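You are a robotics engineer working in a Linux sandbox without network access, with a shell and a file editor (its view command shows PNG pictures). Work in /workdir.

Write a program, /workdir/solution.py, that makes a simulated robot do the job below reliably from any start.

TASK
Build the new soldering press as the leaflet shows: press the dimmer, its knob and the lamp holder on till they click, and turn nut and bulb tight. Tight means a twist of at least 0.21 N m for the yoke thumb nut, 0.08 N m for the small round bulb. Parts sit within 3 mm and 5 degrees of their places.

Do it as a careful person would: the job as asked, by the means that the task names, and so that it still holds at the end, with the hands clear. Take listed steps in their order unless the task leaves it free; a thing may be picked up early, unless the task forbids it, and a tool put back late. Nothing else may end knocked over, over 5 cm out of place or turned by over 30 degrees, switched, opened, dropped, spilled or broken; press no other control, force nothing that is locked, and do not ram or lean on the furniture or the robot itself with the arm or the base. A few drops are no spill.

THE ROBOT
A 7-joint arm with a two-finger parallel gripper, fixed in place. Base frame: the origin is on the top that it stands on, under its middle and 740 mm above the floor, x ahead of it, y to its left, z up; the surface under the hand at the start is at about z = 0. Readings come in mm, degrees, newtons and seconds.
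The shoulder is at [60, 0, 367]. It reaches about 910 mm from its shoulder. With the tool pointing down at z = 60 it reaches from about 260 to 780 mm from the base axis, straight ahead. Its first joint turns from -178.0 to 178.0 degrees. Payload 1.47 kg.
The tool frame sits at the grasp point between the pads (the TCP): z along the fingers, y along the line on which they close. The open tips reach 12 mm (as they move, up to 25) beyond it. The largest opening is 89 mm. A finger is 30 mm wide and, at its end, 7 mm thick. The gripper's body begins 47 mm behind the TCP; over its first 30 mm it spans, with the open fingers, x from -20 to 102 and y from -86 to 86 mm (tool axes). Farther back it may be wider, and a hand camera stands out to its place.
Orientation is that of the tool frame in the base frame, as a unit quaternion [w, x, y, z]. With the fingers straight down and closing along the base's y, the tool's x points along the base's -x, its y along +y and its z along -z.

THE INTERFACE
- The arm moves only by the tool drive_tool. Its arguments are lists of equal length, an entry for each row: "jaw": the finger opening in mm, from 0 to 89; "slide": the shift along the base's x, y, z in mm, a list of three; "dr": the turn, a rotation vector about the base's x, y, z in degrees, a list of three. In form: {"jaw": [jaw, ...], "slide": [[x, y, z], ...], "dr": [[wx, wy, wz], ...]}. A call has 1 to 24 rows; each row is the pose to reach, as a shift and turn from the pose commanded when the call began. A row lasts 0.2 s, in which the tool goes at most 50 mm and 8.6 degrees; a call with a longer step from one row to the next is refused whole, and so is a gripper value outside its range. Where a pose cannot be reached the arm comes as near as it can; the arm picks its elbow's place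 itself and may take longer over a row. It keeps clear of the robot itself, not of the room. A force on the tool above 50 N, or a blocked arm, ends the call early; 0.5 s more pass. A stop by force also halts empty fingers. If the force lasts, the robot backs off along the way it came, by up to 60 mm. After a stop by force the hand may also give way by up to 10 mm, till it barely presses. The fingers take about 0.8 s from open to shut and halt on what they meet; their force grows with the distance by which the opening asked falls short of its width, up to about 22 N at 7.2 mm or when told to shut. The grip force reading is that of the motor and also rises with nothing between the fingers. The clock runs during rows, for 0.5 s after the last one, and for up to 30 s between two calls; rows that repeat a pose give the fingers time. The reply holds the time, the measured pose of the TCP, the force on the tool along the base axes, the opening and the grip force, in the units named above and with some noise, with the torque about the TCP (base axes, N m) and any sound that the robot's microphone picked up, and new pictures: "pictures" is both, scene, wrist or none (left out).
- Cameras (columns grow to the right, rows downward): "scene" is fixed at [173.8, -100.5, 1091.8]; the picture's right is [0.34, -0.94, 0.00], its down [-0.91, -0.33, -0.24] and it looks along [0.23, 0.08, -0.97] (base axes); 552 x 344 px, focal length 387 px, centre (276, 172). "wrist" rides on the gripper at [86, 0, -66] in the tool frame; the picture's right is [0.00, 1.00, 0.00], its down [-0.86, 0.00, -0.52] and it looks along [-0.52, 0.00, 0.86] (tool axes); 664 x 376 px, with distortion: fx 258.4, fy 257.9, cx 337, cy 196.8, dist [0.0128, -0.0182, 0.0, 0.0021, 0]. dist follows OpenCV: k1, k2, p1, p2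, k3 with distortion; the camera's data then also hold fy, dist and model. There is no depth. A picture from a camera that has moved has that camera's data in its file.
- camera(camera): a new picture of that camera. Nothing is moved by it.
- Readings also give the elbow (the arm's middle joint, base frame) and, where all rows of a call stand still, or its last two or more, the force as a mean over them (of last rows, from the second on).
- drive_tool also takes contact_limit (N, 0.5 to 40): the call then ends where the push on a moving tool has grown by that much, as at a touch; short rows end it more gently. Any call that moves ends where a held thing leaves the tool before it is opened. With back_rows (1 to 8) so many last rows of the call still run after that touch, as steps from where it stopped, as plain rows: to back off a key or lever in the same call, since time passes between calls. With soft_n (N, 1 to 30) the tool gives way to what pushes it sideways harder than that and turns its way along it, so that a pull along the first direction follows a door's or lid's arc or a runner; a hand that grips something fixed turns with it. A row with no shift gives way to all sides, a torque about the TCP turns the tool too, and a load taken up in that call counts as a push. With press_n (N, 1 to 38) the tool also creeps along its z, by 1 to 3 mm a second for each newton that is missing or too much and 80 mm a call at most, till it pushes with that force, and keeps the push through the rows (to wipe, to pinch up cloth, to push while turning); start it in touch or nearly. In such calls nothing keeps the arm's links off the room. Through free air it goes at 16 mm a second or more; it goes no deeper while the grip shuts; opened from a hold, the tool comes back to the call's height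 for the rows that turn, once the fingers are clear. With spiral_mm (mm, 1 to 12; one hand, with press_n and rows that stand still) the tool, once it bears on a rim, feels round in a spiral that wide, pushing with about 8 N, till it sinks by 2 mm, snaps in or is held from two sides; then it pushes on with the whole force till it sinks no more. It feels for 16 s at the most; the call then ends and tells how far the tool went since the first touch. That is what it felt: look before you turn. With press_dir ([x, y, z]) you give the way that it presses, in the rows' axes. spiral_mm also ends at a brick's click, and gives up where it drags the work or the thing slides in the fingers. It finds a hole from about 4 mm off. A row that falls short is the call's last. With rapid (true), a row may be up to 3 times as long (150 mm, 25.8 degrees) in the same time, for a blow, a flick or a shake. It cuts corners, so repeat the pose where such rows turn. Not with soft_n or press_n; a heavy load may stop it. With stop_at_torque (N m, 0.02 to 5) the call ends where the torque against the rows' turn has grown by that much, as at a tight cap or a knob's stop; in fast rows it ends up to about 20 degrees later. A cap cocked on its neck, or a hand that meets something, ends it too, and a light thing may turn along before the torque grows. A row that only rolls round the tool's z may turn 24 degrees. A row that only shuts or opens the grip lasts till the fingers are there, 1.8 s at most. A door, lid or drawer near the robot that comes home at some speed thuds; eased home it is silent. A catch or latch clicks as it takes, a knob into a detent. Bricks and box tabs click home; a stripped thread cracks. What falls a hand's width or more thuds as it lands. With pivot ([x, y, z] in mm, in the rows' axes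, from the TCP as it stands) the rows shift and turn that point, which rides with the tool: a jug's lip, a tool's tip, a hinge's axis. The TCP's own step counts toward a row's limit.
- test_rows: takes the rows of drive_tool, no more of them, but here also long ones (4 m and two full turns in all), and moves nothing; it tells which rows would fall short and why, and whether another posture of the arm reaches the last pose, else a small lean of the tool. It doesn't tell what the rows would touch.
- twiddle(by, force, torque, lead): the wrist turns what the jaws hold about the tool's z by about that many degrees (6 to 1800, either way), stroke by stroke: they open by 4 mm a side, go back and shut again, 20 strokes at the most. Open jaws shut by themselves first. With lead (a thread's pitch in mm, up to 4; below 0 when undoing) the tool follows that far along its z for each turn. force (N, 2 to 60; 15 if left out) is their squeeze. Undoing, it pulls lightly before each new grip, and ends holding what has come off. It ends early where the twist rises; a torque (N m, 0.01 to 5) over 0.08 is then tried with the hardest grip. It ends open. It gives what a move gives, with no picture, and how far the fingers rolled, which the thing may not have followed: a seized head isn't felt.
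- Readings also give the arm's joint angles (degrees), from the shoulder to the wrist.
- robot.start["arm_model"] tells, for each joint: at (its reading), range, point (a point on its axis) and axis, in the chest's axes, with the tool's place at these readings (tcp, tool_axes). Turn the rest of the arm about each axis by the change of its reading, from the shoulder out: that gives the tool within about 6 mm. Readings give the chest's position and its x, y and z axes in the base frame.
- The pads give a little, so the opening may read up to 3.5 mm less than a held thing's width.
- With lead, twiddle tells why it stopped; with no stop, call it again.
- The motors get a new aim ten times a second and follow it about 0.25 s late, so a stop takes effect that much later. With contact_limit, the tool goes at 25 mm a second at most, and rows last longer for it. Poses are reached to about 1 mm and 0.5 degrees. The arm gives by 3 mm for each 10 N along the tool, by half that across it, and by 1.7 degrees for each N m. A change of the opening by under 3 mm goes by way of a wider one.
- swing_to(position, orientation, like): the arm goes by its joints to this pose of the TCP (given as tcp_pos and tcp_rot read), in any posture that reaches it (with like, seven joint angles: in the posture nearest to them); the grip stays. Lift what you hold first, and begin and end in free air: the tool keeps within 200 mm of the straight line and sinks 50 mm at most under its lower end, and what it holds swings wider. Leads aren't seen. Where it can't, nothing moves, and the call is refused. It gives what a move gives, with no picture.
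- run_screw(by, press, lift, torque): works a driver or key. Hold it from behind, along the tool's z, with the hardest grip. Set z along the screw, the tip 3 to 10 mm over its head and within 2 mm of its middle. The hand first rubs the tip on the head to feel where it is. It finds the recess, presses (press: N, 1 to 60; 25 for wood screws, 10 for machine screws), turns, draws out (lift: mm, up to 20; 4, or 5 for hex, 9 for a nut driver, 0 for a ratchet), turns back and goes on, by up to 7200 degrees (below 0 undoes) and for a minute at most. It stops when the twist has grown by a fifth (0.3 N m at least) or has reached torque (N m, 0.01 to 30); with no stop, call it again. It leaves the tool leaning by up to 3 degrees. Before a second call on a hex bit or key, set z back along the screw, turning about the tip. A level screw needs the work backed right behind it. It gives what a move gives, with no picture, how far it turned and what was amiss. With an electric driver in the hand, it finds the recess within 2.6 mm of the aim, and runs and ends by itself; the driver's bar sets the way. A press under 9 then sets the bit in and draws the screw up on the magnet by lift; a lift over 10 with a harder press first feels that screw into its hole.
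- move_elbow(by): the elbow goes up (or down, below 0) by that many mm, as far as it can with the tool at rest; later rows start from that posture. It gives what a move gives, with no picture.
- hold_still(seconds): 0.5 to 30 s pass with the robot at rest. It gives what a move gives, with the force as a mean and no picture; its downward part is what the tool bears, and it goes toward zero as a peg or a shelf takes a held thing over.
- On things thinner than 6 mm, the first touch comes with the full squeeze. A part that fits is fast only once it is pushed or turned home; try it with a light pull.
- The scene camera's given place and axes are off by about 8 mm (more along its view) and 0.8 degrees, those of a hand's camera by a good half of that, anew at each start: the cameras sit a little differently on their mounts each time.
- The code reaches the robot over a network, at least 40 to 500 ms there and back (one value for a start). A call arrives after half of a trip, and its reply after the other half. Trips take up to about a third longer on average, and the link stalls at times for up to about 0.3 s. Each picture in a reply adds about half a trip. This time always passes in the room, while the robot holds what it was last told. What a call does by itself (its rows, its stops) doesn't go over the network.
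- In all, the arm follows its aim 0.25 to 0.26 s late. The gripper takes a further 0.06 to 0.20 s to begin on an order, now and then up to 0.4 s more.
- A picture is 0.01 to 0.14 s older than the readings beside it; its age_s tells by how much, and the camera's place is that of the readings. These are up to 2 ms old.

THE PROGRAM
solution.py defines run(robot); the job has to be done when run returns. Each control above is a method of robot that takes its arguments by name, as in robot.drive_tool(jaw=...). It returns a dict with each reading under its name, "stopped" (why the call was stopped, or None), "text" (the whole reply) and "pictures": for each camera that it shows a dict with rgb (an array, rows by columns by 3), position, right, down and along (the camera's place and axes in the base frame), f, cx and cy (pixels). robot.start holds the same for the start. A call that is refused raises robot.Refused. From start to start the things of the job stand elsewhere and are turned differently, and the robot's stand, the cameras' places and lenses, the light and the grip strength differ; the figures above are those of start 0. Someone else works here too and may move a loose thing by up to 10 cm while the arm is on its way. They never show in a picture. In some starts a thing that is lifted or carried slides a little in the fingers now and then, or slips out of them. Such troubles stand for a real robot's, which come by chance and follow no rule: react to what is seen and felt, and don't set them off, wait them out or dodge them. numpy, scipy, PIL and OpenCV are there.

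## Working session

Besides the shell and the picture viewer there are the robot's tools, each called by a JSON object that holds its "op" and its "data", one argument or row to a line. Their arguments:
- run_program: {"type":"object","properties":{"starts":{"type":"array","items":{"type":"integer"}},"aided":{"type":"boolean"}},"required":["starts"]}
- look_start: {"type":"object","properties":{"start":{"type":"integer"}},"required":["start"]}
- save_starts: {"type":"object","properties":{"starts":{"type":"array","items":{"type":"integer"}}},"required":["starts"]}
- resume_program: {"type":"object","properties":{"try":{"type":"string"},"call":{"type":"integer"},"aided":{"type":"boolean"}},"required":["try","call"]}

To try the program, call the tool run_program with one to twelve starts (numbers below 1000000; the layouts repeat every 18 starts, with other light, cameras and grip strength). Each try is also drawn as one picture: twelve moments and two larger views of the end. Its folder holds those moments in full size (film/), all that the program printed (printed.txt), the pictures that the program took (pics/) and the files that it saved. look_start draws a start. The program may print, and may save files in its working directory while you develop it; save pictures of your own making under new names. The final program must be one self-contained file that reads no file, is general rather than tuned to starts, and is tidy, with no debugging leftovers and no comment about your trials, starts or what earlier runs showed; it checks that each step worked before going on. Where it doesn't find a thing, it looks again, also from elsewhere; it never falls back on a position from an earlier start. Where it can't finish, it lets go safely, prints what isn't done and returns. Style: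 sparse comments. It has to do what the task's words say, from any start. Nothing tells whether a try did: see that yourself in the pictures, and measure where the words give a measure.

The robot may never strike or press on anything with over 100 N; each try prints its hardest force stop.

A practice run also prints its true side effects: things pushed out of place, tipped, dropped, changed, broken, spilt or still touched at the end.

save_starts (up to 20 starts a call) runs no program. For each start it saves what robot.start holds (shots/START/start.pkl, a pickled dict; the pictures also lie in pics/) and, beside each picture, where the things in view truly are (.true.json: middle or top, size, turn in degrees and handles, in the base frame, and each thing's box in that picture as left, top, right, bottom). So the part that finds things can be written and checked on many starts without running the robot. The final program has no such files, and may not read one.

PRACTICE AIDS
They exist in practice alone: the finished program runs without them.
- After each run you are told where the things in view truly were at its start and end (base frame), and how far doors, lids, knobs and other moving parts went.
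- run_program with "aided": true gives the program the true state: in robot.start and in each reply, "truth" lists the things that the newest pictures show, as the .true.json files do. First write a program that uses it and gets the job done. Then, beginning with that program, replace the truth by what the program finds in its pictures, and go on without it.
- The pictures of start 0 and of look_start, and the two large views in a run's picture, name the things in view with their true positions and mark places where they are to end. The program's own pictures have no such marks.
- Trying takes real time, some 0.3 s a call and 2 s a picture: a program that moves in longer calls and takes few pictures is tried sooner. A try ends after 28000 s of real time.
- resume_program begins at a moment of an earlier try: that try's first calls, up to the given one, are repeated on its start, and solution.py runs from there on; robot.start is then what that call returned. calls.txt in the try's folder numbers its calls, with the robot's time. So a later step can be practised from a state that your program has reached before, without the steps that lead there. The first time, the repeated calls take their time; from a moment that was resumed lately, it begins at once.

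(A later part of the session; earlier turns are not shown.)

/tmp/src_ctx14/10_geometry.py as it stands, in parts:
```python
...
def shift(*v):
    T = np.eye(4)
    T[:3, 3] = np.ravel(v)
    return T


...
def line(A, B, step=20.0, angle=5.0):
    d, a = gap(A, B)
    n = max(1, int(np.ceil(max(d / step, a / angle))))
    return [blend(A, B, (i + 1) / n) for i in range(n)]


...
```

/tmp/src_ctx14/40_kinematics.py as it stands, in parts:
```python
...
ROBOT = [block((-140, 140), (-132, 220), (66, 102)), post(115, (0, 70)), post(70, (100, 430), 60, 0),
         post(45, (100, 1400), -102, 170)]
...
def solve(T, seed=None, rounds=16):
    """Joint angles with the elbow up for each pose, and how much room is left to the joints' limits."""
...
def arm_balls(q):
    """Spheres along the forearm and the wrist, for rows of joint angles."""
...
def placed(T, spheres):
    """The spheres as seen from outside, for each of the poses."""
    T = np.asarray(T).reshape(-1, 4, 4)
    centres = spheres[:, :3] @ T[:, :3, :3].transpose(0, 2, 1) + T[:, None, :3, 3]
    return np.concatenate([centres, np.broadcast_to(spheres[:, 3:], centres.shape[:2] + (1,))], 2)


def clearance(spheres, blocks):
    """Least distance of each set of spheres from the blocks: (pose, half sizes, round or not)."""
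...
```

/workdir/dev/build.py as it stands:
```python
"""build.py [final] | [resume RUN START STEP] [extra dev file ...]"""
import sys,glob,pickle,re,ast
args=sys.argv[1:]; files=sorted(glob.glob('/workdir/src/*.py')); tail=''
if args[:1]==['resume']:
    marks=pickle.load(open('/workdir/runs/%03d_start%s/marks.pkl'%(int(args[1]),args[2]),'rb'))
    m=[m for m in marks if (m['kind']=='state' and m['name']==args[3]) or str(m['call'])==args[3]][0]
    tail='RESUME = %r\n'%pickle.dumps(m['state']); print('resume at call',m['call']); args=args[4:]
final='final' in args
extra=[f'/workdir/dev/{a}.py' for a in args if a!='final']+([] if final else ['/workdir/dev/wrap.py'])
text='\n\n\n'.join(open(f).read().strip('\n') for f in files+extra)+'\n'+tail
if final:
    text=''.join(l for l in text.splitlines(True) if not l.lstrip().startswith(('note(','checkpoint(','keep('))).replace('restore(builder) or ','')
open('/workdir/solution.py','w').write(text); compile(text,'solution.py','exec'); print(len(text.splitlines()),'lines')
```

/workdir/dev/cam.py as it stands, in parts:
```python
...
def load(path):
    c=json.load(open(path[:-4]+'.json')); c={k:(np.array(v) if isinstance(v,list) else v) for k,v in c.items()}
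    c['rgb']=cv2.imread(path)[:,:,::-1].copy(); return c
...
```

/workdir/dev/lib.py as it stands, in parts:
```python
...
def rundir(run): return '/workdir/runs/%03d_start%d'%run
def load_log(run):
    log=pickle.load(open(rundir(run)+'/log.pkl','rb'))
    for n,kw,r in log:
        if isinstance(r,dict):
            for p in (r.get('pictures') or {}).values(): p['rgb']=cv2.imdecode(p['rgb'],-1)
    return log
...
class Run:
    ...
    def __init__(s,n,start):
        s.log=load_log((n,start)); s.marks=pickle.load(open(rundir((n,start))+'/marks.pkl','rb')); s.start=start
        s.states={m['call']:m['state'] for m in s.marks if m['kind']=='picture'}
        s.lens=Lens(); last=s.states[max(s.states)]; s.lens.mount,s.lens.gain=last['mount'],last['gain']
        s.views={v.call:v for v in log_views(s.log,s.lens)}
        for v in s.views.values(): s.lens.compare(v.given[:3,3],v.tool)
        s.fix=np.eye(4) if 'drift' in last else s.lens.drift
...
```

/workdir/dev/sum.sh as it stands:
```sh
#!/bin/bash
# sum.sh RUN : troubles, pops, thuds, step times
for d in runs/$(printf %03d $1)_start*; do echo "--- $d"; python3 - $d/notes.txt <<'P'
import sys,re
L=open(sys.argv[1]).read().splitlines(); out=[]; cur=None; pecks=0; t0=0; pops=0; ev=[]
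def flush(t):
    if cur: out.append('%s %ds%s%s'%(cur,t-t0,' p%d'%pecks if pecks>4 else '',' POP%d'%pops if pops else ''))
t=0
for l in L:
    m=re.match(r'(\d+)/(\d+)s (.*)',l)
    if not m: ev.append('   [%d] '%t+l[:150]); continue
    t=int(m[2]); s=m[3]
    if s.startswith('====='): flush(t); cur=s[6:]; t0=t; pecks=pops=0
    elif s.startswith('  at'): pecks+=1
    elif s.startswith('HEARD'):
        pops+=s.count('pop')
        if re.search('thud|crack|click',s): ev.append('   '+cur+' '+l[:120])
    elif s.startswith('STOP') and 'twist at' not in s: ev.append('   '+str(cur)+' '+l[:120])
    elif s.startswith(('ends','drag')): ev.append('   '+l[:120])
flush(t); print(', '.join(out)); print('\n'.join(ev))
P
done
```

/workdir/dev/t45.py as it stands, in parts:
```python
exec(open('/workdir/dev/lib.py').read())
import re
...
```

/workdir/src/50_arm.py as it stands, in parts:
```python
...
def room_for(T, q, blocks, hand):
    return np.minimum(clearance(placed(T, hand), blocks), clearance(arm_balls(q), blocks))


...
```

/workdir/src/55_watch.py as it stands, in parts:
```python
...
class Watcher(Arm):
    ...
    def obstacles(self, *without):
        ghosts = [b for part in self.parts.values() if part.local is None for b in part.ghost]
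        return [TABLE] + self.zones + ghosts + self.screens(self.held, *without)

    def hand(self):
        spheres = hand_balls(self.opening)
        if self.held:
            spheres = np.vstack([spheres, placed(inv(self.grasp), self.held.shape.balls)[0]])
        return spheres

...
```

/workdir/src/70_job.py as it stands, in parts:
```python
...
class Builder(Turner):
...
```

{"op": "run_program", "data": {
  "starts": [134,135,136,137,138,139,140,141,142,143,144,145]
}}

```text
start 134: the program ran to its end; ended at 1435 s after 811 calls; force stops 0; side effects: none; picture: runs/045_start134/film.png
truly, at the start (base frame, mm): pegged anvil middle [58.0, 343.0, 19.0], turned -24.0 degrees; plug nest middle [137.0, 430.0, 6.0], turned -57.0 degrees; guide rod middle [381.0, 634.0, 103.0], turned -99.0 degrees; nylon spacer middle [257.0, 654.0, 43.0], turned -99.0 degrees; return spring middle [317.0, 644.0, 50.0], turned -99.0 degrees; guide rod middle [372.0, 579.0, 103.0], turned -99.0 degrees; nylon spacer middle [249.0, 598.0, 43.0], turned -99.0 degrees; return spring middle [308.0, 589.0, 50.0], turned -99.0 degrees; pine carriage middle [462.0, 443.0, 17.0], turned -86.0 degrees; top yoke middle [419.0, 306.0, 6.0], turned -100.0 degrees; heat guard middle [132.0, 260.0, 16.0], turned 4.0 degrees; press iron middle [451.0, 595.0, 138.0], turned -99.0 degrees; yoke thumb nut middle [349.0, 190.0, 8.0], turned -38.0 degrees; dimmer unit middle [480.0, 193.0, 16.0], turned -139.0 degrees; heat knob middle [167.0, 162.0, 9.0], turned 93.0 degrees; plug-in lamp holder middle [433.0, 28.0, 21.0], turned -161.0 degrees
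truly, at the end (base frame, mm): pegged anvil middle [234.0, 356.0, 39.0], turned 90.0 degrees; plug nest middle [234.0, 356.0, 56.0], turned -90.0 degrees; guide rod middle [283.0, 398.0, 119.0], turned 121.0 degrees; nylon spacer middle [282.0, 397.0, 69.0], turned -150.0 degrees; return spring middle [282.0, 398.0, 102.0], turned -134.0 degrees; guide rod middle [282.0, 314.0, 119.0], turned -61.0 degrees; pine carriage middle [254.0, 356.0, 138.0], turned -91.0 degrees; top yoke middle [306.0, 357.0, 206.0], turned -91.0 degrees; heat guard middle [234.0, 357.0, 151.0], turned 93.0 degrees; press iron middle [234.0, 358.0, 175.0], turned 29.0 degrees; yoke thumb nut middle [327.0, 355.0, 220.0], turned -150.0 degrees; dimmer unit middle [236.0, 435.0, 36.0], turned -90.0 degrees; heat knob middle [225.0, 435.0, 49.0], turned -162.0 degrees; plug-in lamp holder middle [234.0, 273.0, 43.0], turned -176.0 degrees; small round bulb middle [234.0, 273.0, 80.0], turned 139.0 degrees; rod stand middle [352.0, 611.0, 65.0], turned -99.0 degrees
wall 1460 cpu 115 calls 812
.6
809/1431s seated? nest score 0.58 support 0.41 n 332 [0.2 -0.9 0.8] tilt 1.1
The press is built.

start 135: the program ran to its end; ended at 1728 s after 865 calls; force stops 0; side effects: none; picture: runs/045_start135/film.png
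truly, at the start (base frame, mm): pegged anvil middle [772.0, -105.0, 19.0], turned -35.0 degrees; plug nest middle [696.0, -200.0, 6.0], turned -27.0 degrees; guide rod middle [373.0, 149.0, 103.0], turned -41.0 degrees; nylon spacer middle [292.0, 55.0, 43.0], turned -41.0 degrees; return spring middle [331.0, 100.0, 50.0], turned -41.0 degrees; guide rod middle [416.0, 113.0, 103.0], turned -41.0 degrees; nylon spacer middle [334.0, 18.0, 43.0], turned -41.0 degrees; return spring middle [373.0, 64.0, 50.0], turned -41.0 degrees; pine carriage middle [575.0, 80.0, 17.0], turned -48.0 degrees; top yoke middle [659.0, -75.0, 6.0], turned 128.0 degrees; heat guard middle [534.0, -448.0, 16.0], turned 151.0 degrees; press iron middle [443.0, 188.0, 138.0], turned -41.0 degrees; yoke thumb nut middle [619.0, -253.0, 8.0], turned 119.0 degrees; dimmer unit middle [406.0, -270.0, 16.0], turned -57.0 degrees; heat knob middle [688.0, 11.0, 9.0], turned -76.0 degrees; plug-in lamp holder middle [582.0, -16.0, 18.0], turned 80.0 degrees
truly, at the end (base frame, mm): pegged anvil middle [480.0, -150.0, 39.0], turned -45.0 degrees; plug nest middle [481.0, -150.0, 56.0], turned -44.0 degrees; guide rod middle [485.0, -85.0, 119.0], turned 16.0 degrees; nylon spacer middle [484.0, -86.0, 69.0], turned -135.0 degrees; return spring middle [484.0, -85.0, 102.0], turned -135.0 degrees; guide rod middle [543.0, -145.0, 119.0], turned -67.0 degrees; nylon spacer middle [544.0, -145.0, 69.0], turned 173.0 degrees; return spring middle [543.0, -145.0, 102.0], turned 166.0 degrees; pine carriage middle [494.0, -134.0, 138.0], turned -46.0 degrees; top yoke middle [530.0, -99.0, 206.0], turned -48.0 degrees; heat guard middle [479.0, -148.0, 151.0], turned 43.0 degrees; press iron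 middle [479.0, -148.0, 175.0], turned 45.0 degrees; yoke thumb nut middle [546.0, -83.0, 220.0], turned 112.0 degrees; dimmer unit middle [425.0, -91.0, 36.0], turned -45.0 degrees; heat knob middle [417.0, -99.0, 49.0], turned 179.0 degrees; plug-in lamp holder middle [538.0, -207.0, 43.0], turned -75.0 degrees
wall 1621 cpu 144 calls 866
3
861/1720s seated? nest score 0.60 support 0.46 n 277 [-0.2 -0.0 0.1] tilt 0.6
The press is built.

start 136: the program ran to its end; ended at 1994 s after 1022 calls; force stops 0; side effects: none; picture: runs/045_start136/film.png
truly, at the start (base frame, mm): pegged anvil middle [169.0, -227.0, 19.0], turned 75.0 degrees; plug nest middle [390.0, -131.0, 6.0], turned -87.0 degrees; guide rod middle [742.0, -331.0, 103.0], turned -172.0 degrees; nylon spacer middle [725.0, -207.0, 43.0], turned -172.0 degrees; return spring middle [733.0, -266.0, 50.0], turned -172.0 degrees; guide rod middle [686.0, -338.0, 103.0], turned -172.0 degrees; nylon spacer middle [669.0, -214.0, 43.0], turned -172.0 degrees; return spring middle [677.0, -274.0, 50.0], turned -172.0 degrees; pine carriage middle [549.0, -440.0, 17.0], turned -178.0 degrees; top yoke middle [402.0, -445.0, 6.0], turned 175.0 degrees; heat guard middle [152.0, -271.0, 16.0], turned -123.0 degrees; press iron middle [724.0, -409.0, 138.0], turned -172.0 degrees; yoke thumb nut middle [302.0, -471.0, 8.0], turned -150.0 degrees; dimmer unit middle [267.0, -265.0, 16.0], turned 166.0 degrees; heat knob middle [306.0, -165.0, 9.0], turned 148.0 degrees; plug-in lamp holder middle [370.0, -368.0, 18.0], turned 0.0 degrees
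truly, at the end (base frame, mm): pegged anvil middle [456.0, -234.0, 39.0], turned 180.0 degrees; plug nest middle [456.0, -235.0, 56.0], turned 180.0 degrees; guide rod middle [498.0, -283.0, 119.0], turned 106.0 degrees; nylon spacer middle [497.0, -282.0, 69.0], turned 105.0 degrees; return spring middle [498.0, -282.0, 102.0], turned 89.0 degrees; guide rod middle [413.0, -281.0, 119.0], turned 137.0 degrees; nylon spacer middle [413.0, -282.0, 69.0], turned -60.0 degrees; return spring middle [413.0, -282.0, 102.0], turned -120.0 degrees; pine carriage middle [456.0, -254.0, 138.0], turned 179.0 degrees; top yoke middle [456.0, -305.0, 206.0], turned 177.0 degrees; heat guard middle [456.0, -234.0, 151.0], turned -90.0 degrees; press iron middle [456.0, -234.0, 175.0], turned -47.0 degrees; yoke thumb nut middle [455.0, -327.0, 220.0], turned -156.0 degrees; dimmer unit middle [535.0, -236.0, 36.0], turned -180.0 degrees; heat knob middle [535.0, -225.0, 49.0], turned 84.0 degrees; plug-in lamp holder middle [373.0, -234.0, 43.0], turned -40.0 degrees
wall 1847 cpu 163 calls 1023
9
1016/1984s seated? nest score 0.69 support 0.52 n 317 [-0.3 1.2 1.2] tilt 0.8
The press is built.

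start 137: the program ran to its end; ended at 1649 s after 975 calls; force stops 0; side effects: none; picture: runs/045_start137/film.png
truly, at the start (base frame, mm): pegged anvil middle [442.0, 15.0, 19.0], turned -165.0 degrees; plug nest middle [181.0, 209.0, 6.0], turned -171.0 degrees; guide rod middle [701.0, 396.0, 103.0], turned -139.0 degrees; nylon spacer middle [619.0, 490.0, 43.0], turned -139.0 degrees; return spring middle [658.0, 445.0, 50.0], turned -139.0 degrees; guide rod middle [658.0, 359.0, 103.0], turned -139.0 degrees; nylon spacer middle [576.0, 454.0, 43.0], turned -139.0 degrees; return spring middle [616.0, 408.0, 50.0], turned -139.0 degrees; pine carriage middle [663.0, 161.0, 17.0], turned -134.0 degrees; top yoke middle [571.0, 36.0, 6.0], turned -175.0 degrees; heat guard middle [337.0, 89.0, 16.0], turned -128.0 degrees; press iron middle [729.0, 321.0, 138.0], turned -139.0 degrees; yoke thumb nut middle [366.0, 282.0, 8.0], turned -78.0 degrees; dimmer unit middle [413.0, 345.0, 16.0], turned 0.0 degrees; heat knob middle [409.0, 55.0, 9.0], turned -138.0 degrees; plug-in lamp holder middle [517.0, 1.0, 18.0], turned 7.0 degrees
truly, at the end (base frame, mm): pegged anvil middle [487.0, 228.0, 39.0], turned -135.0 degrees; plug nest middle [488.0, 227.0, 56.0], turned -135.0 degrees; guide rod middle [552.0, 223.0, 119.0], turned 136.0 degrees; nylon spacer middle [551.0, 223.0, 69.0], turned 165.0 degrees; return spring middle [551.0, 223.0, 102.0], turned 120.0 degrees; guide rod middle [491.0, 164.0, 119.0], turned -105.0 degrees; nylon spacer middle [492.0, 163.0, 69.0], turned -45.0 degrees; return spring middle [491.0, 163.0, 102.0], turned 120.0 degrees; pine carriage middle [502.0, 213.0, 138.0], turned -136.0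 degrees; top yoke middle [538.0, 177.0, 206.0], turned -138.0 degrees; heat guard middle [489.0, 228.0, 151.0], turned 66.0 degrees; press iron middle [489.0, 228.0, 175.0], turned -31.0 degrees; yoke thumb nut middle [553.0, 161.0, 220.0], turned 139.0 degrees; dimmer unit middle [545.0, 282.0, 36.0], turned -135.0 degrees; heat knob middle [537.0, 290.0, 49.0], turned -34.0 degrees; plug-in lamp holder middle [429.0, 169.0, 43.0], turned 45.0 degrees
wall 1652 cpu 171 calls 976
.7
971/1643s seated? nest score 0.55 support 0.41 n 277 [0.3 -0.3 0.2] tilt 0.3
The press is built.

start 138: the program ran to its end; ended at 1683 s after 869 calls; force stops 0; side effects: none; picture: runs/045_start138/film.png
truly, at the start (base frame, mm): pegged anvil middle [277.0, -183.0, 19.0], turned 61.0 degrees; plug nest middle [509.0, 103.0, 6.0], turned -14.0 degrees; guide rod middle [338.0, 152.0, 103.0], turned -36.0 degrees; nylon spacer middle [265.0, 50.0, 43.0], turned -36.0 degrees; return spring middle [300.0, 99.0, 50.0], turned -36.0 degrees; guide rod middle [384.0, 119.0, 103.0], turned -36.0 degrees; nylon spacer middle [311.0, 17.0, 43.0], turned -36.0 degrees; return spring middle [346.0, 66.0, 50.0], turned -36.0 degrees; pine carriage middle [609.0, 6.0, 17.0], turned 160.0 degrees; top yoke middle [440.0, -260.0, 6.0], turned 127.0 degrees; heat guard middle [677.0, -70.0, 16.0], turned 131.0 degrees; press iron middle [405.0, 196.0, 138.0], turned -36.0 degrees; yoke thumb nut middle [377.0, -177.0, 8.0], turned 147.0 degrees; dimmer unit middle [495.0, -377.0, 16.0], turned -116.0 degrees; heat knob middle [583.0, -245.0, 9.0], turned 30.0 degrees; plug-in lamp holder middle [634.0, -146.0, 21.0], turned -28.0 degrees
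truly, at the end (base frame, mm): pegged anvil middle [445.0, -114.0, 39.0], turned -45.0 degrees; plug nest middle [444.0, -114.0, 56.0], turned -45.0 degrees; guide rod middle [508.0, -110.0, 119.0], turned -60.0 degrees; nylon spacer middle [509.0, -110.0, 69.0], turned -90.0 degrees; return spring middle [509.0, -110.0, 102.0], turned -60.0 degrees; pine carriage middle [458.0, -99.0, 138.0], turned -46.0 degrees; top yoke middle [495.0, -63.0, 206.0], turned -48.0 degrees; heat guard middle [443.0, -113.0, 151.0], turned -111.0 degrees; press iron middle [443.0, -114.0, 175.0], turned -31.0 degrees; yoke thumb nut middle [511.0, -48.0, 220.0], turned 74.0 degrees; dimmer unit middle [390.0, -56.0, 36.0], turned -45.0 degrees; heat knob middle [382.0, -64.0, 49.0], turned 31.0 degrees; plug-in lamp holder middle [503.0, -172.0, 43.0], turned 3.0 degrees; small round bulb middle [503.0, -172.0, 80.0], turned 156.0 degrees; new press base middle [470.0, -88.0, 115.0], turned -45.0 degrees
wall 1606 cpu 151 calls 870
0.6
864/1670s seated? nest score 0.55 support 0.42 n 267 [0.1 0.1 0.5] tilt 0.3
The press is built.

start 139: the program ran to its end; ended at 1598 s after 887 calls; force stops 0; side effects: none; picture: runs/045_start139/film.png
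truly, at the start (base frame, mm): pegged anvil middle [426.0, 257.0, 19.0], turned -158.0 degrees; plug nest middle [442.0, -81.0, 6.0], turned -148.0 degrees; guide rod middle [758.0, 274.0, 103.0], turned -138.0 degrees; nylon spacer middle [674.0, 367.0, 43.0], turned -138.0 degrees; return spring middle [714.0, 322.0, 50.0], turned -138.0 degrees; guide rod middle [716.0, 237.0, 103.0], turned -138.0 degrees; nylon spacer middle [633.0, 329.0, 43.0], turned -138.0 degrees; return spring middle [673.0, 285.0, 50.0], turned -138.0 degrees; pine carriage middle [680.0, 73.0, 17.0], turned -60.0 degrees; top yoke middle [581.0, -76.0, 6.0], turned -122.0 degrees; heat guard middle [256.0, 68.0, 16.0], turned -147.0 degrees; press iron middle [788.0, 200.0, 138.0], turned -138.0 degrees; yoke thumb nut middle [333.0, 130.0, 8.0], turned -44.0 degrees; dimmer unit middle [390.0, -24.0, 16.0], turned 84.0 degrees; heat knob middle [514.0, -156.0, 9.0], turned 27.0 degrees; plug-in lamp holder middle [276.0, -36.0, 21.0], turned -158.0 degrees
truly, at the end (base frame, mm): pegged anvil middle [488.0, 156.0, 39.0], turned -135.0 degrees; plug nest middle [488.0, 157.0, 56.0], turned 45.0 degrees; guide rod middle [552.0, 152.0, 119.0], turned 150.0 degrees; nylon spacer middle [551.0, 152.0, 69.0], turned 180.0 degrees; return spring middle [551.0, 152.0, 102.0], turned 180.0 degrees; guide rod middle [491.0, 94.0, 119.0], turned 162.0 degrees; nylon spacer middle [492.0, 93.0, 69.0], turned -30.0 degrees; return spring middle [491.0, 93.0, 102.0], turned -74.0 degrees; pine carriage middle [502.0, 143.0, 138.0], turned -136.0 degrees; top yoke middle [538.0, 107.0, 206.0], turned -137.0 degrees; heat guard middle [489.0, 158.0, 151.0], turned -61.0 degrees; press iron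 middle [488.0, 159.0, 175.0], turned 164.0 degrees; yoke thumb nut middle [553.0, 90.0, 220.0], turned -174.0 degrees; dimmer unit middle [545.0, 211.0, 36.0], turned -135.0 degrees; heat knob middle [538.0, 219.0, 49.0], turned -19.0 degrees; plug-in lamp holder middle [429.0, 98.0, 43.0], turned -114.0 degrees
wall 1575 cpu 148 calls 888
1.5
884/1592s seated? nest score 0.64 support 0.47 n 281 [0.1 0.6 1.1] tilt 0.9
The press is built.

start 140: the simulator could not run this start; take another

start 141: the program ran to its end; ended at 1614 s after 1030 calls; force stops 0; side effects: none; picture: runs/045_start141/film.png
truly, at the start (base frame, mm): pegged anvil middle [364.0, -77.0, 19.0], turned 167.0 degrees; plug nest middle [238.0, -170.0, 6.0], turned -54.0 degrees; guide rod middle [716.0, -348.0, 103.0], turned 180.0 degrees; nylon spacer middle [717.0, -223.0, 43.0], turned 180.0 degrees; return spring middle [717.0, -283.0, 50.0], turned 180.0 degrees; guide rod middle [660.0, -348.0, 103.0], turned 180.0 degrees; nylon spacer middle [661.0, -223.0, 43.0], turned 180.0 degrees; return spring middle [661.0, -283.0, 50.0], turned 180.0 degrees; pine carriage middle [551.0, -411.0, 17.0], turned -177.0 degrees; top yoke middle [410.0, -439.0, 6.0], turned -103.0 degrees; heat guard middle [221.0, -282.0, 24.0], turned -176.0 degrees; press iron middle [688.0, -423.0, 138.0], turned 180.0 degrees; yoke thumb nut middle [350.0, -159.0, 8.0], turned 23.0 degrees; dimmer unit middle [296.0, -301.0, 16.0], turned 3.0 degrees; heat knob middle [307.0, -473.0, 9.0], turned 173.0 degrees; plug-in lamp holder middle [276.0, -392.0, 21.0], turned -152.0 degrees
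truly, at the end (base frame, mm): pegged anvil middle [455.0, -234.0, 39.0], turned -180.0 degrees; plug nest middle [455.0, -234.0, 56.0], turned 1.0 degrees; guide rod middle [497.0, -283.0, 119.0], turned -75.0 degrees; nylon spacer middle [497.0, -282.0, 69.0], turned 135.0 degrees; return spring middle [497.0, -282.0, 102.0], turned 135.0 degrees; guide rod middle [413.0, -281.0, 119.0], turned 15.0 degrees; pine carriage middle [456.0, -254.0, 138.0], turned 179.0 degrees; top yoke middle [455.0, -305.0, 206.0], turned 177.0 degrees; heat guard middle [456.0, -234.0, 151.0], turned -121.0 degrees; press iron middle [456.0, -234.0, 175.0], turned 119.0 degrees; yoke thumb nut middle [455.0, -327.0, 220.0], turned -147.0 degrees; dimmer unit middle [535.0, -236.0, 36.0], turned -180.0 degrees; heat knob middle [535.0, -225.0, 49.0], turned -148.0 degrees; plug-in lamp holder middle [373.0, -234.0, 43.0], turned -168.0 degrees; small round bulb middle [373.0, -234.0, 80.0], turned 100.0 degrees; new press base middle [455.0, -270.0, 115.0], turned 180.0 degrees
wall 1577 cpu 151 calls 1031

1026/1608s seated? nest score 0.49 support 0.36 n 231 [-0.3 -0.6 0.8] tilt 0.3
The press is built.

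start 142: the program ran to its end; ended at 1361 s after 806 calls; force stops 0; side effects: none; picture: runs/045_start142/film.png
truly, at the start (base frame, mm): pegged anvil middle [372.0, -73.0, 19.0], turned 12.0 degrees; plug nest middle [462.0, -464.0, 6.0], turned -108.0 degrees; guide rod middle [742.0, -264.0, 103.0], turned -179.0 degrees; nylon spacer middle [738.0, -139.0, 43.0], turned -179.0 degrees; return spring middle [740.0, -199.0, 50.0], turned -179.0 degrees; guide rod middle [686.0, -265.0, 103.0], turned -179.0 degrees; nylon spacer middle [683.0, -140.0, 43.0], turned -179.0 degrees; return spring middle [684.0, -200.0, 50.0], turned -179.0 degrees; pine carriage middle [568.0, -430.0, 17.0], turned 85.0 degrees; top yoke middle [380.0, -431.0, 6.0], turned -87.0 degrees; heat guard middle [271.0, -51.0, 16.0], turned 60.0 degrees; press iron middle [716.0, -340.0, 138.0], turned -179.0 degrees; yoke thumb nut middle [298.0, -467.0, 8.0], turned 69.0 degrees; dimmer unit middle [129.0, -549.0, 16.0], turned -19.0 degrees; heat knob middle [281.0, -382.0, 9.0], turned 105.0 degrees; plug-in lamp holder middle [134.0, -399.0, 21.0], turned 49.0 degrees
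truly, at the end (base frame, mm): pegged anvil middle [455.0, -234.0, 39.0], turned 180.0 degrees; plug nest middle [454.0, -234.0, 56.0], turned -179.0 degrees; guide rod middle [498.0, -282.0, 119.0], turned -75.0 degrees; nylon spacer middle [497.0, -282.0, 69.0], turned 15.0 degrees; return spring middle [497.0, -283.0, 102.0], turned 105.0 degrees; guide rod middle [414.0, -281.0, 119.0], turned 14.0 degrees; pine carriage middle [457.0, -253.0, 138.0], turned 179.0 degrees; top yoke middle [456.0, -305.0, 206.0], turned 178.0 degrees; heat guard middle [458.0, -233.0, 151.0], turned 134.0 degrees; press iron middle [458.0, -232.0, 175.0], turned 119.0 degrees; yoke thumb nut middle [455.0, -327.0, 220.0], turned 83.0 degrees; dimmer unit middle [535.0, -236.0, 36.0], turned 180.0 degrees; heat knob middle [535.0, -225.0, 49.0], turned 90.0 degrees; plug-in lamp holder middle [373.0, -234.0, 43.0], turned 139.0 degrees; small round bulb middle [373.0, -234.0, 80.0], turned 53.0 degrees; new press base middle [455.0, -270.0, 115.0], turned 180.0 degrees
wall 1438 cpu 117 calls 807
.0
802/1354s seated? nest score 0.47 support 0.39 n 238 [0.5 -0.2 0.7] tilt 1.0
The press is built.

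start 143: the program ran to its end; ended at 1445 s after 922 calls; force stops 0; side effects: none; picture: runs/045_start143/film.png
truly, at the start (base frame, mm): pegged anvil middle [365.0, -209.0, 19.0], turned -49.0 degrees; plug nest middle [667.0, -151.0, 6.0], turned 154.0 degrees; guide rod middle [386.0, 142.0, 103.0], turned -44.0 degrees; nylon spacer middle [299.0, 52.0, 43.0], turned -44.0 degrees; return spring middle [341.0, 95.0, 50.0], turned -44.0 degrees; guide rod middle [426.0, 103.0, 103.0], turned -44.0 degrees; nylon spacer middle [339.0, 13.0, 43.0], turned -44.0 degrees; return spring middle [381.0, 56.0, 50.0], turned -44.0 degrees; pine carriage middle [540.0, 84.0, 17.0], turned -132.0 degrees; top yoke middle [647.0, -29.0, 6.0], turned -144.0 degrees; heat guard middle [653.0, -368.0, 19.0], turned -112.0 degrees; press iron middle [458.0, 176.0, 138.0], turned -44.0 degrees; yoke thumb nut middle [450.0, -296.0, 8.0], turned -133.0 degrees; dimmer unit middle [611.0, -187.0, 16.0], turned -53.0 degrees; heat knob middle [556.0, -232.0, 9.0], turned 135.0 degrees; plug-in lamp holder middle [590.0, -286.0, 21.0], turned -99.0 degrees
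truly, at the end (base frame, mm): pegged anvil middle [444.0, -114.0, 39.0], turned 135.0 degrees; plug nest middle [444.0, -114.0, 56.0], turned 135.0 degrees; guide rod middle [449.0, -49.0, 119.0], turned 15.0 degrees; guide rod middle [508.0, -109.0, 119.0], turned -60.0 degrees; nylon spacer middle [509.0, -109.0, 69.0], turned -75.0 degrees; return spring middle [508.0, -109.0, 102.0], turned 165.0 degrees; pine carriage middle [458.0, -99.0, 138.0], turned -46.0 degrees; top yoke middle [494.0, -62.0, 206.0], turned -47.0 degrees; heat guard middle [444.0, -113.0, 151.0], turned 134.0 degrees; press iron middle [444.0, -113.0, 175.0], turned 74.0 degrees; yoke thumb nut middle [511.0, -48.0, 220.0], turned -124.0 degrees; dimmer unit middle [390.0, -56.0, 36.0], turned -45.0 degrees; heat knob middle [382.0, -64.0, 49.0], turned -59.0 degrees; plug-in lamp holder middle [503.0, -172.0, 43.0], turned -50.0 degrees; small round bulb middle [503.0, -172.0, 80.0], turned 175.0 degrees; new press base middle [470.0, -88.0, 115.0], turned -45.0 degrees
wall 1564 cpu 160 calls 923
4
918/1439s seated? nest score 0.62 support 0.42 n 215 [0.3 -0.1 -0.0] tilt 0.8
The press is built.

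start 144: the program ran to its end; ended at 1343 s after 819 calls; force stops 0; side effects: none; picture: runs/045_start144/film.png
truly, at the start (base frame, mm): pegged anvil middle [452.0, -175.0, 19.0], turned -51.0 degrees; plug nest middle [540.0, -206.0, 6.0], turned 63.0 degrees; guide rod middle [284.0, 242.0, 103.0], turned -47.0 degrees; nylon spacer middle [193.0, 156.0, 43.0], turned -47.0 degrees; return spring middle [237.0, 197.0, 50.0], turned -47.0 degrees; guide rod middle [322.0, 201.0, 103.0], turned -47.0 degrees; nylon spacer middle [231.0, 115.0, 43.0], turned -47.0 degrees; return spring middle [275.0, 156.0, 50.0], turned -47.0 degrees; pine carriage middle [487.0, 119.0, 17.0], turned -34.0 degrees; top yoke middle [598.0, 5.0, 6.0], turned -6.0 degrees; heat guard middle [530.0, -129.0, 16.0], turned -160.0 degrees; press iron middle [357.0, 273.0, 138.0], turned -47.0 degrees; yoke thumb nut middle [341.0, -141.0, 8.0], turned -97.0 degrees; dimmer unit middle [441.0, -282.0, 16.0], turned 96.0 degrees; heat knob middle [396.0, 178.0, 9.0], turned -141.0 degrees; plug-in lamp holder middle [535.0, -265.0, 21.0], turned -106.0 degrees
truly, at the end (base frame, mm): pegged anvil middle [373.0, -43.0, 39.0], turned 135.0 degrees; plug nest middle [374.0, -43.0, 56.0], turned -45.0 degrees; guide rod middle [379.0, 21.0, 119.0], turned 15.0 degrees; nylon spacer middle [378.0, 21.0, 69.0], turned -1.0 degrees; return spring middle [378.0, 21.0, 102.0], turned -16.0 degrees; guide rod middle [437.0, -39.0, 119.0], turned -59.0 degrees; nylon spacer middle [438.0, -39.0, 69.0], turned -90.0 degrees; return spring middle [438.0, -39.0, 102.0], turned -74.0 degrees; pine carriage middle [388.0, -28.0, 138.0], turned -46.0 degrees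; top yoke middle [424.0, 8.0, 206.0], turned -48.0 degrees; heat guard middle [374.0, -43.0, 151.0], turned 144.0 degrees; press iron middle [374.0, -44.0, 175.0], turned -75.0 degrees; yoke thumb nut middle [440.0, 23.0, 220.0], turned -28.0 degrees; dimmer unit middle [319.0, 15.0, 36.0], turned -45.0 degrees; heat knob middle [311.0, 7.0, 49.0], turned 80.0 degrees; plug-in lamp holder middle [432.0, -101.0, 43.0], turned -151.0 degrees
wall 1479 cpu 126 calls 820
4
815/1336s seated? nest score 0.67 support 0.53 n 292 [-0.2 -0.2 0.5] tilt 0.8
The press is built.

start 145: the program ran to its end; ended at 1383 s after 836 calls; force stops 0; side effects: none; picture: runs/045_start145/film.png
truly, at the start (base frame, mm): pegged anvil middle [423.0, 245.0, 19.0], turned -123.0 degrees; plug nest middle [221.0, 64.0, 6.0], turned -156.0 degrees; guide rod middle [748.0, 254.0, 103.0], turned -131.0 degrees; nylon spacer middle [653.0, 336.0, 43.0], turned -131.0 degrees; return spring middle [699.0, 297.0, 50.0], turned -131.0 degrees; guide rod middle [712.0, 212.0, 103.0], turned -131.0 degrees; nylon spacer middle [617.0, 293.0, 43.0], turned -131.0 degrees; return spring middle [662.0, 254.0, 50.0], turned -131.0 degrees; pine carriage middle [681.0, 67.0, 17.0], turned -134.0 degrees; top yoke middle [584.0, -34.0, 6.0], turned -131.0 degrees; heat guard middle [243.0, -37.0, 16.0], turned -137.0 degrees; press iron middle [787.0, 184.0, 138.0], turned -131.0 degrees; yoke thumb nut middle [368.0, 196.0, 8.0], turned -32.0 degrees; dimmer unit middle [315.0, 156.0, 16.0], turned 24.0 degrees; heat knob middle [471.0, -59.0, 9.0], turned -144.0 degrees; plug-in lamp holder middle [562.0, -114.0, 21.0], turned 159.0 degrees
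truly, at the end (base frame, mm): pegged anvil middle [487.0, 157.0, 39.0], turned 45.0 degrees; plug nest middle [488.0, 156.0, 56.0], turned -135.0 degrees; guide rod middle [552.0, 152.0, 119.0], turned -30.0 degrees; nylon spacer middle [551.0, 152.0, 69.0], turned -179.0 degrees; return spring middle [551.0, 151.0, 102.0], turned -179.0 degrees; guide rod middle [491.0, 94.0, 119.0], turned -120.0 degrees; nylon spacer middle [491.0, 93.0, 69.0], turned 6.0 degrees; return spring middle [491.0, 94.0, 102.0], turned -180.0 degrees; pine carriage middle [502.0, 143.0, 138.0], turned -136.0 degrees; top yoke middle [538.0, 106.0, 206.0], turned -138.0 degrees; heat guard middle [489.0, 157.0, 151.0], turned 161.0 degrees; press iron middle [489.0, 158.0, 175.0], turned 164.0 degrees; yoke thumb nut middle [553.0, 90.0, 220.0], turned 98.0 degrees; dimmer unit middle [545.0, 211.0, 36.0], turned -135.0 degrees; heat knob middle [538.0, 219.0, 49.0], turned -15.0 degrees; plug-in lamp holder middle [429.0, 98.0, 43.0], turned -51.0 degrees
wall 1538 cpu 137 calls 837
8
832/1376s seated? nest score 0.59 support 0.46 n 269 [-0.5 -0.6 0.3] tilt 0.2
The press is built.
```

```bash
cd /workdir; python dev/build.py final; cp solution.py /tmp/final_045.py; awk 'length>120{print FILENAME": "FNR}' solution.py; grep -nE "note\(|checkpoint|keep\(|restore|pickle|open\(" solution.py; python -m pyflakes solution.py 2>&1 | head; bash dev/sum.sh 45 | grep -v "ends " | cut -c1-330; grep -c "BY ROWS" runs/045_*/notes.txt | tr '\n' ' '
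```

```text
2289 lines
python3.13: No module named pyflakes
--- runs/045_start134
anvil 51s, nest 54s, dimmer 51s, knob 66s, holder 58s, bulb 228s, left rod 63s, right rod 51s, left spacer 66s, right spacer 69s, left spring 59s, right spring 58s, carriage 79s, yoke 45s, nut 233s, guard 45s, iron 85s
   [1431] The press is built.
--- runs/045_start135
anvil 70s, nest 73s, dimmer 87s p5 POP1, knob 66s, holder 163s, bulb 230s p5, left rod 61s, right rod 59s, left spacer 78s, right spacer 67s, left spring 76s, right spring 79s, carriage 78s, yoke 60s, nut 239s, guard 63s, iron 87s
   [1720] The press is built.
--- runs/045_start136
anvil 53s, nest 84s, dimmer 64s, knob 64s, holder 191s p10, bulb 370s POP2, left rod 71s, right rod 61s, left spacer 76s p5, right spacer 77s, left spring 65s, right spring 60s, carriage 68s, yoke 53s, nut 256s, guard 144s, iron 99s
   bulb 392/721s STOP stopped in row 3: the held thing left the tool; the commanded pose is now the measured one
   [1984] The press is built.
--- runs/045_start137
anvil 48s, nest 39s, dimmer 51s, knob 59s, holder 81s p5, bulb 354s POP3, left rod 62s, right rod 52s, left spacer 70s, right spacer 65s, left spring 70s, right spring 52s, carriage 75s p6, yoke 43s, yoke 65s, nut 218s, guard 30s, guard 70s, iron 70s
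   yoke 761/1171s HEARD thud in drive_tool
   yoke 761/1171s STOP stopped in row 11: the held thing left the tool; the commanded pose is now the measured on
   [1171] yoke: the yoke slipped out of the fingers
   [1482] guard: no clear way
   [1643] The press is built.
--- runs/045_start138
anvil 53s, nest 75s, dimmer 62s, knob 66s, holder 60s, bulb 380s POP3, left rod 62s, right rod 56s, left spacer 78s, right spacer 71s, left spring 64s, right spring 68s, carriage 67s, yoke 66s, nut 233s, guard 58s, iron 78s
   bulb 388/677s STOP stopped in row 3: the held thing left the tool; the commanded pose is now the measured one
   [1670] The press is built.
--- runs/045_start139
anvil 50s, nest 58s, dimmer 69s, knob 66s, holder 53s, bulb 238s POP1, left rod 23s, left rod 91s, right rod 56s, left spacer 64s, right spacer 71s, left spring 58s, right spring 62s, carriage 93s p8, yoke 62s, nut 262s, guard 46s, iron 96s
   [608] left rod: no clear way
   [1592] The press is built.
--- runs/045_start140
anvil 0s, anvil 0s, anvil 0s, anvil 0s, anvil 0s, anvil 0s
   [15] anvil: the anvil is not to be seen
   [15] anvil: the anvil is not to be seen
   [15] anvil: the anvil is not to be seen
   [15] anvil: the anvil is not to be seen
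   [15] anvil: the anvil is not to be seen
   [15] anvil: the anvil is not to be seen
   [15] Not done: anvil, nest, dimmer, knob, holder, bulb, left rod, right rod, left spacer, right spacer, left spring, right spring, carriage, yoke, nut, gua
--- runs/045_start141
anvil 43s, nest 51s, dimmer 47s, knob 56s, holder 53s, bulb 475s POP6, left rod 56s, right rod 54s, left spacer 57s, right spacer 58s, left spring 52s, right spring 56s, carriage 86s p9, yoke 50s, nut 222s, guard 56s, iron 66s
   bulb 323/460s STOP stopped in row 3: the held thing left the tool; the commanded pose is now the measured one
   [1608] The press is built.
--- runs/045_start142
anvil 56s p6, nest 65s, dimmer 54s, knob 56s, holder 57s, bulb 191s, left rod 64s, right rod 48s, left spacer 70s, right spacer 75s, left spring 52s, right spring 55s, carriage 55s, yoke 57s, nut 216s, guard 42s, iron 68s
   [1354] The press is built.
--- runs/045_start143
anvil 40s, nest 45s, dimmer 83s, knob 55s, holder 43s, bulb 261s POP2, left rod 52s, right rod 49s, left spacer 53s, right spacer 54s, left spring 63s p5, right spring 64s, carriage 63s, yoke 48s, nut 217s, guard 112s, iron 70s
   bulb 313/432s STOP stopped in row 3: the held thing left the tool; the commanded pose is now the measured one
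   left spacer 537/737s HEARD thud in drive_tool
   [1439] The press is built.
--- runs/045_start144
anvil 52s p5, nest 55s, dimmer 49s, knob 88s, holder 49s, bulb 221s POP1, left rod 52s, right rod 50s, left spacer 70s, right spacer 56s, left spring 56s, right spring 67s, carriage 61s, yoke 41s, nut 213s, guard 44s, iron 58s
   [1336] The press is built.
--- runs/045_start145
anvil 40s, nest 49s, dimmer 47s, knob 49s, holder 59s, bulb 205s, left rod 49s, right rod 73s, left spacer 56s, right spacer 67s, left spring 62s, right spring 50s, carriage 71s p5, yoke 42s, nut 242s, guard 76s, iron 75s
   [1376] The press is built.
runs/045_start134/notes.txt:2 runs/045_start135/notes.txt:0 runs/045_start136/notes.txt:1 runs/045_start137/notes.txt:2 runs/045_start138/notes.txt:0 runs/045_start139/notes.txt:4 runs/045_start140/notes.txt:2 runs/045_start141/notes.txt:1 runs/045_start142/notes.txt:1 runs/045_start143/notes.txt:0 runs/045_start144/notes.txt:2 runs/045_start145/notes.txt:4 
```

```bash
cd /workdir; ls -la --time-style=full-iso runs/045_start140 | cut -c30-; cat runs/045_start140/notes.txt | cut -c1-200 | head -30; cat runs/045_start140/printed.txt 2>/dev/null | tail -5; for d in runs/045_*; do echo -n "$(stat -c %y $d/notes.txt | cut -c12-19) "; done; echo; python - <<'E'
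import pickle
log=pickle.load(open('/workdir/runs/045_start140/log.pkl','rb'))
print(len(log))
for i,(n,kw,r) in enumerate(log[:24]):
    print(i,n,(r[:200] if isinstance(r,str) else (r.get('t'),r.get('tcp_pos'),r.get('joint angles'),r.get('stopped'))))
print(set(r[:200] for n,kw,r in log if isinstance(r,str)))
E
awk '/===== left spacer/,/===== right spacer/' runs/045_start143/notes.txt | cut -c1-150
```

```text
 4096 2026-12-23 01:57:36.709296818 +0000 .
 4096 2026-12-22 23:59:24.793615308 +0000 ..
 4096 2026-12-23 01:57:36.937296808 +0000 .link
47902 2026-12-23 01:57:36.713296818 +0000 log.pkl
10329 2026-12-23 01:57:36.701296818 +0000 marks.pkl
 3382 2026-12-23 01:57:36.697296819 +0000 notes.txt
 4096 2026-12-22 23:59:11.587189763 +0000 pics
  128 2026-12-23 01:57:36.713296818 +0000 printed.txt
17122 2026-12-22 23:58:52.723647194 +0000 solution.py
1/1s BY ROWS -3.7 32.7 [-99.8 -49.8 59.8 113.9 41.5 95.1 132.7] [-74.7 -27.0 51.8 116.2 21.1 81.8 150.7] [-15.8 -28.0 6.4 148.3 -29.7 41.1 65.8]
5/11s BY ROWS -46.2 26.4 [-78.2 -34.2 53.0 116.3 12.6 58.3 27.8] [-28.1 -17.8 16.6 116.1 -19.0 59.5 51.2] [0.9 -53.1 10.0 131.5 -15.8 103.6 72.9]
8/15s found anvil 0.99 [531.9 -467.4 0.0] [10.0]
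8/15s found nest 1.03 [596.9 -293.5 0.0] [10.0]
8/15s found dimmer 1.09 [347.7 -293.3 -0.1] [10.0]
8/15s found knob 1.10 [684.3 -171.6 -0.1] [10.0]
8/15s found holder 0.30 [500.1 -240.4 21.2] [10.0]
8/15s found bulb 1.31 [534.9 -324.4 0.0] [10.0]
8/15s found carriage 1.15 [547.5 36.0 -0.0] [10.0]
8/15s found yoke 1.14 [600.7 -110.2 -0.0] [10.0]
8/15s found nut 1.07 [607.3 -423.8 -0.0] [10.0]
8/15s found guard 1.05 [648.2 -352.2 -0.1] [10.0]
8/15s found anvil 0.99 [531.9 -467.4 0.0] [10.0]
8/15s found nest 1.03 [596.9 -293.5 0.0] [10.0]
8/15s found dimmer 1.09 [347.7 -293.3 -0.1] [10.0]
8/15s found knob 1.10 [684.3 -171.6 -0.1] [10.0]
8/15s found holder 0.30 [500.1 -240.4 21.2] [10.0]
8/15s found bulb 1.31 [534.9 -324.4 0.0] [10.0]
8/15s found carriage 1.15 [547.5 36.0 -0.0] [10.0]
8/15s found yoke 1.14 [600.7 -110.2 -0.0] [10.0]
8/15s found nut 1.07 [607.3 -423.8 -0.0] [10.0]
8/15s found guard 1.05 [648.2 -352.2 -0.1] [10.0]
8/15s found holder 0.00 [-14.2 -164.7 0.0] [10.0]
8/15s found holder 0.00 [-14.2 -164.7 0.0] [10.0]
8/15s ===== anvil
8/15s close anvil 0 score 0.00 support 0.00 n 0 (0.0 0.0) [1.0 0.0]
8/15s found anvil 0.00 [-11.6 -170.4 0.0] [10.0]
8/15s found holder 0.00 [-14.5 -164.7 0.0] [10.0]
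8/15s found anvil 0.00 [-11.6 -170.4 0.0] [10.0]
8/15s found holder 0.00 [-14.5 -164.7 0.0] [10.0]
wall 7123 cpu 6397 calls 9
, right rod, left spacer, right spacer, left spring, right spring, carriage, yoke, nut, guard, iron

00:23:45 00:26:29 00:29:10 00:26:25 00:26:10 00:25:09 01:57:36 00:25:45 00:22:23 00:24:55 00:23:04 00:24:03 
9
0 start (0.0, [457.4, -72.4, 337.6], [-98.7, -53.3, 66.4, 124.8, 47.5, 85.5, 130.2], None)
1 drive_tool (1.3, [457.2, -72.1, 418.1], [-99.8, -49.8, 59.8, 113.9, 41.5, 95.1, 132.7], None)
2 drive_tool (6.0, [446.7, -122.8, 349.8], [-63.8, -44.8, 51.6, 148.6, 21.6, 39.0, 27.3], None)
3 drive_tool (6.9, [445.9, -123.2, 348.9], [-63.7, -44.9, 51.5, 148.8, 21.7, 38.8, 27.3], None)
4 camera (None, None, None, None)
5 drive_tool (10.6, [516.6, -145.2, 497.8], [-78.2, -34.2, 53.0, 116.3, 12.6, 58.3, 27.8], None)
6 drive_tool (13.5, [247.3, -29.4, 497.5], [-71.3, -80.7, 28.6, 131.3, 17.8, 105.0, 16.8], None)
7 drive_tool (15.2, [248.2, -100.6, 336.6], [-66.0, -90.0, 41.9, 162.3, 29.7, 84.1, 14.9], None)
8 camera (None, None, None, None)
set()
506/695s ===== left spacer
512/701s close left spacer 2 score 0.94 support 0.76 n 158 (0.4 0.3) [1.0 29.8]
512/701s plan left spacer slant 40 hold 2.3 take 2.4 ahead 2.0  [0.0 15.6 31.6]
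517/710s before left spacer score 0.89 support 0.64 n 70 (1.1 1.1) (0.2 0.3)
520/714s closed 20.6 20.8 28.1 [0.2 -0.0 0.3]
521/714s held left spacer 0.68 [-0.1 0.0 0.0]
526/721s refit base 0.74 n 217 [-0.0 0.0 -0.1] [0.0 0.0 -0.1]
526/721s in hand left spacer n 28 0.48 [-0.1 -0.0 -0.1] -0.0 0.48 [-0.1 -0.0 -0.1] -0.0 0.67 [0.2 -0.1 0.5] -7.7 TURNED
526/721s held left spacer 0.67 [0.2 -0.1 0.5]
526/721s refit left rod 0.60 n 116 [0.1 -0.3 0.0] [0.3 0.1 -0.0]
528/723s refit base 0.75 n 328 [0.1 -0.0 -0.1] [0.0 0.0 0.0]
528/723s in hand left spacer n 30 0.71 [0.0 -0.0 -0.1] 0.1 0.71 [0.0 -0.0 -0.1] 0.1 0.74 [-0.1 -0.0 -0.1] 1.1 
528/723s held left spacer 0.71 [0.0 -0.0 -0.1]
528/723s refit left rod 0.59 n 134 [0.0 -0.2 -0.1] [0.1 0.1 0.0]
530/729s   at [-0.2 -1.1 134.8] F [0.0 0.0 -0.5] touch
532/731s   at [-1.0 -2.0 133.4] F [0.4 1.0 -2.8] touch
534/733s   at [-1.3 -2.4 133.4] F [-2.1 1.0 -0.6] touch
536/736s   at [-1.5 -2.4 133.3] F [-2.8 -0.5 -0.8] touch
537/737s HEARD thud in drive_tool
544/748s seated? left spacer score 0.96 support 0.67 n 151 [0.3 0.8 1.7] tilt 0.6
544/748s ===== right spacer
```

```bash
cd /workdir; cat > /tmp/t5.py <<'E'
exec(open('/workdir/dev/lib.py').read())
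log=load_log((45,140)); marks=pickle.load(open(rundir((45,140))+'/marks.pkl','rb'))
st=[m for m in marks if m['kind']=='picture'][1]['state']
b=Builder(FakeRobot); b.zones,b.aim=st['zones'],st['aim']
for n,(p,T) in st['things'].items(): b.things[n].parent,b.things[n].local=b.things.get(p),T
b.reading=log[7][2]
q=b.joints; T=b.aim; hand=b.hand(); blocks=b.obstacles()
def rep(T,q):
    return 'hand %.0f arm %.0f'%(clearance(placed(T,hand),blocks)[0],clearance(arm_balls(q),blocks)[0]), [ (int(clearance(placed(T,hand),[k])[0]),int(clearance(arm_balls(q),[k])[0])) for k in ROBOT]
print(T,q,rep(T,q))
for r in (4,8,16,30):
    qs,room=solve(T,q,r); print(r,qs,room,rep(T,qs))
qs,room=solve(T); print('canon',qs,room,rep(T,qs))
for rise in (0,40,120,250):
    leg=[T]+line(T,shift(rise*Z)@T,12); ql,room=solve(leg,q); print(rise,room.min(),room_for(leg,ql,blocks,hand).min(),ql[-1])
E
timeout 100 python /tmp/t5.py; grep -B6 "no clear way" runs/045_start137/notes.txt runs/045_start139/notes.txt | cut -c6-230
```

```text
[[  0.35  -0.94  -0.   248.38]
 [ -0.86  -0.32  -0.4  -99.93]
 [  0.37   0.14  -0.92 337.22]
 [  0.     0.     0.     1.  ]] [-66.  -90.   41.9 162.3  29.7  84.1  14.9] ('hand 60 arm 28', [(60, 60), (60, 60), (60, 60), (60, 27)])
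4 [[-65.86 -90.17  41.92 162.17  29.65  84.25  14.98]] [13.83] ('hand 60 arm 27', [(60, 60), (60, 60), (60, 60), (60, 27)])
8 [[-56.3  -82.6   37.91 163.15  21.4   79.1   24.37]] [12.85] ('hand 60 arm -17', [(60, 60), (60, 60), (60, 60), (60, -16)])
16 [[-35.65 -70.58  24.78 164.15   2.19  74.29  44.44]] [11.85] ('hand 60 arm -78', [(60, 60), (60, 60), (60, 60), (60, -77)])
30 [[-16.32 -64.71  10.4  163.73 -13.97  76.23  61.  ]] [12.27] ('hand 60 arm -4', [(60, 60), (60, 60), (60, 60), (60, -3)])
canon [[ -8.97 -63.67   4.96 163.34 -19.26  78.12  66.62]] [12.66] ('hand 60 arm 41', [(60, 60), (60, 60), (60, 60), (60, 40)])
0 11.854743922070753 -77.80924099004085 [-35.65 -70.58  24.78 164.15   2.19  74.29  44.44]
40 11.854743922070753 -77.80924099004085 [-43.63 -71.85  25.92 157.42   4.94  79.37  37.11]
120 11.854743922070753 -77.80924099004085 [-58.25 -71.09  25.67 142.85   8.02  88.62  25.04]
250 11.854743922070753 -77.80924099004085 [-72.71 -60.73  22.97 115.63   7.68 102.4   15.23]
045_start137/notes.txt-853/1306s spindle -165 165 [-0.1 -0.3 0.0]
045_start137/notes.txt-859/1467s STOP the twist at the wrist rose to the torque asked for
045_start137/notes.txt-865/1473s seated? nut score 0.80 support 0.63 n 169 [0.2 0.5 -0.3] tilt 1.7
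045_start137/notes.txt-865/1473s ===== guard
045_start137/notes.txt-871/1482s close guard 2 score 0.94 support 0.77 n 260 (1.0 0.8) [1.0 -0.9]
045_start137/notes.txt-871/1482s plan guard slant 0 hold 2.5 take 0.5 ahead 1.8  [0.0 0.0 46.6]
045_start137/notes.txt:guard: no clear way

045_start139/notes.txt-376/597s   felt j7 -146 pull 0.09 F [0.3 0.2 -3.9] grip 7.6 M 0.14
045_start139/notes.txt-377/598s   felt j7 -136 pull -0.24 F [-1.0 0.7 -0.5] grip 7.4 M 0.16
045_start139/notes.txt-379/600s HEARD pop in drive_tool
045_start139/notes.txt-385/608s seated? bulb score 0.91 support 0.61 n 160 [-0.5 -0.5 0.7] tilt 0.1
045_start139/notes.txt-385/608s ===== left rod
045_start139/notes.txt-385/608s press again holder margin 0 slant 40
045_start139/notes.txt:left rod: no clear way
```

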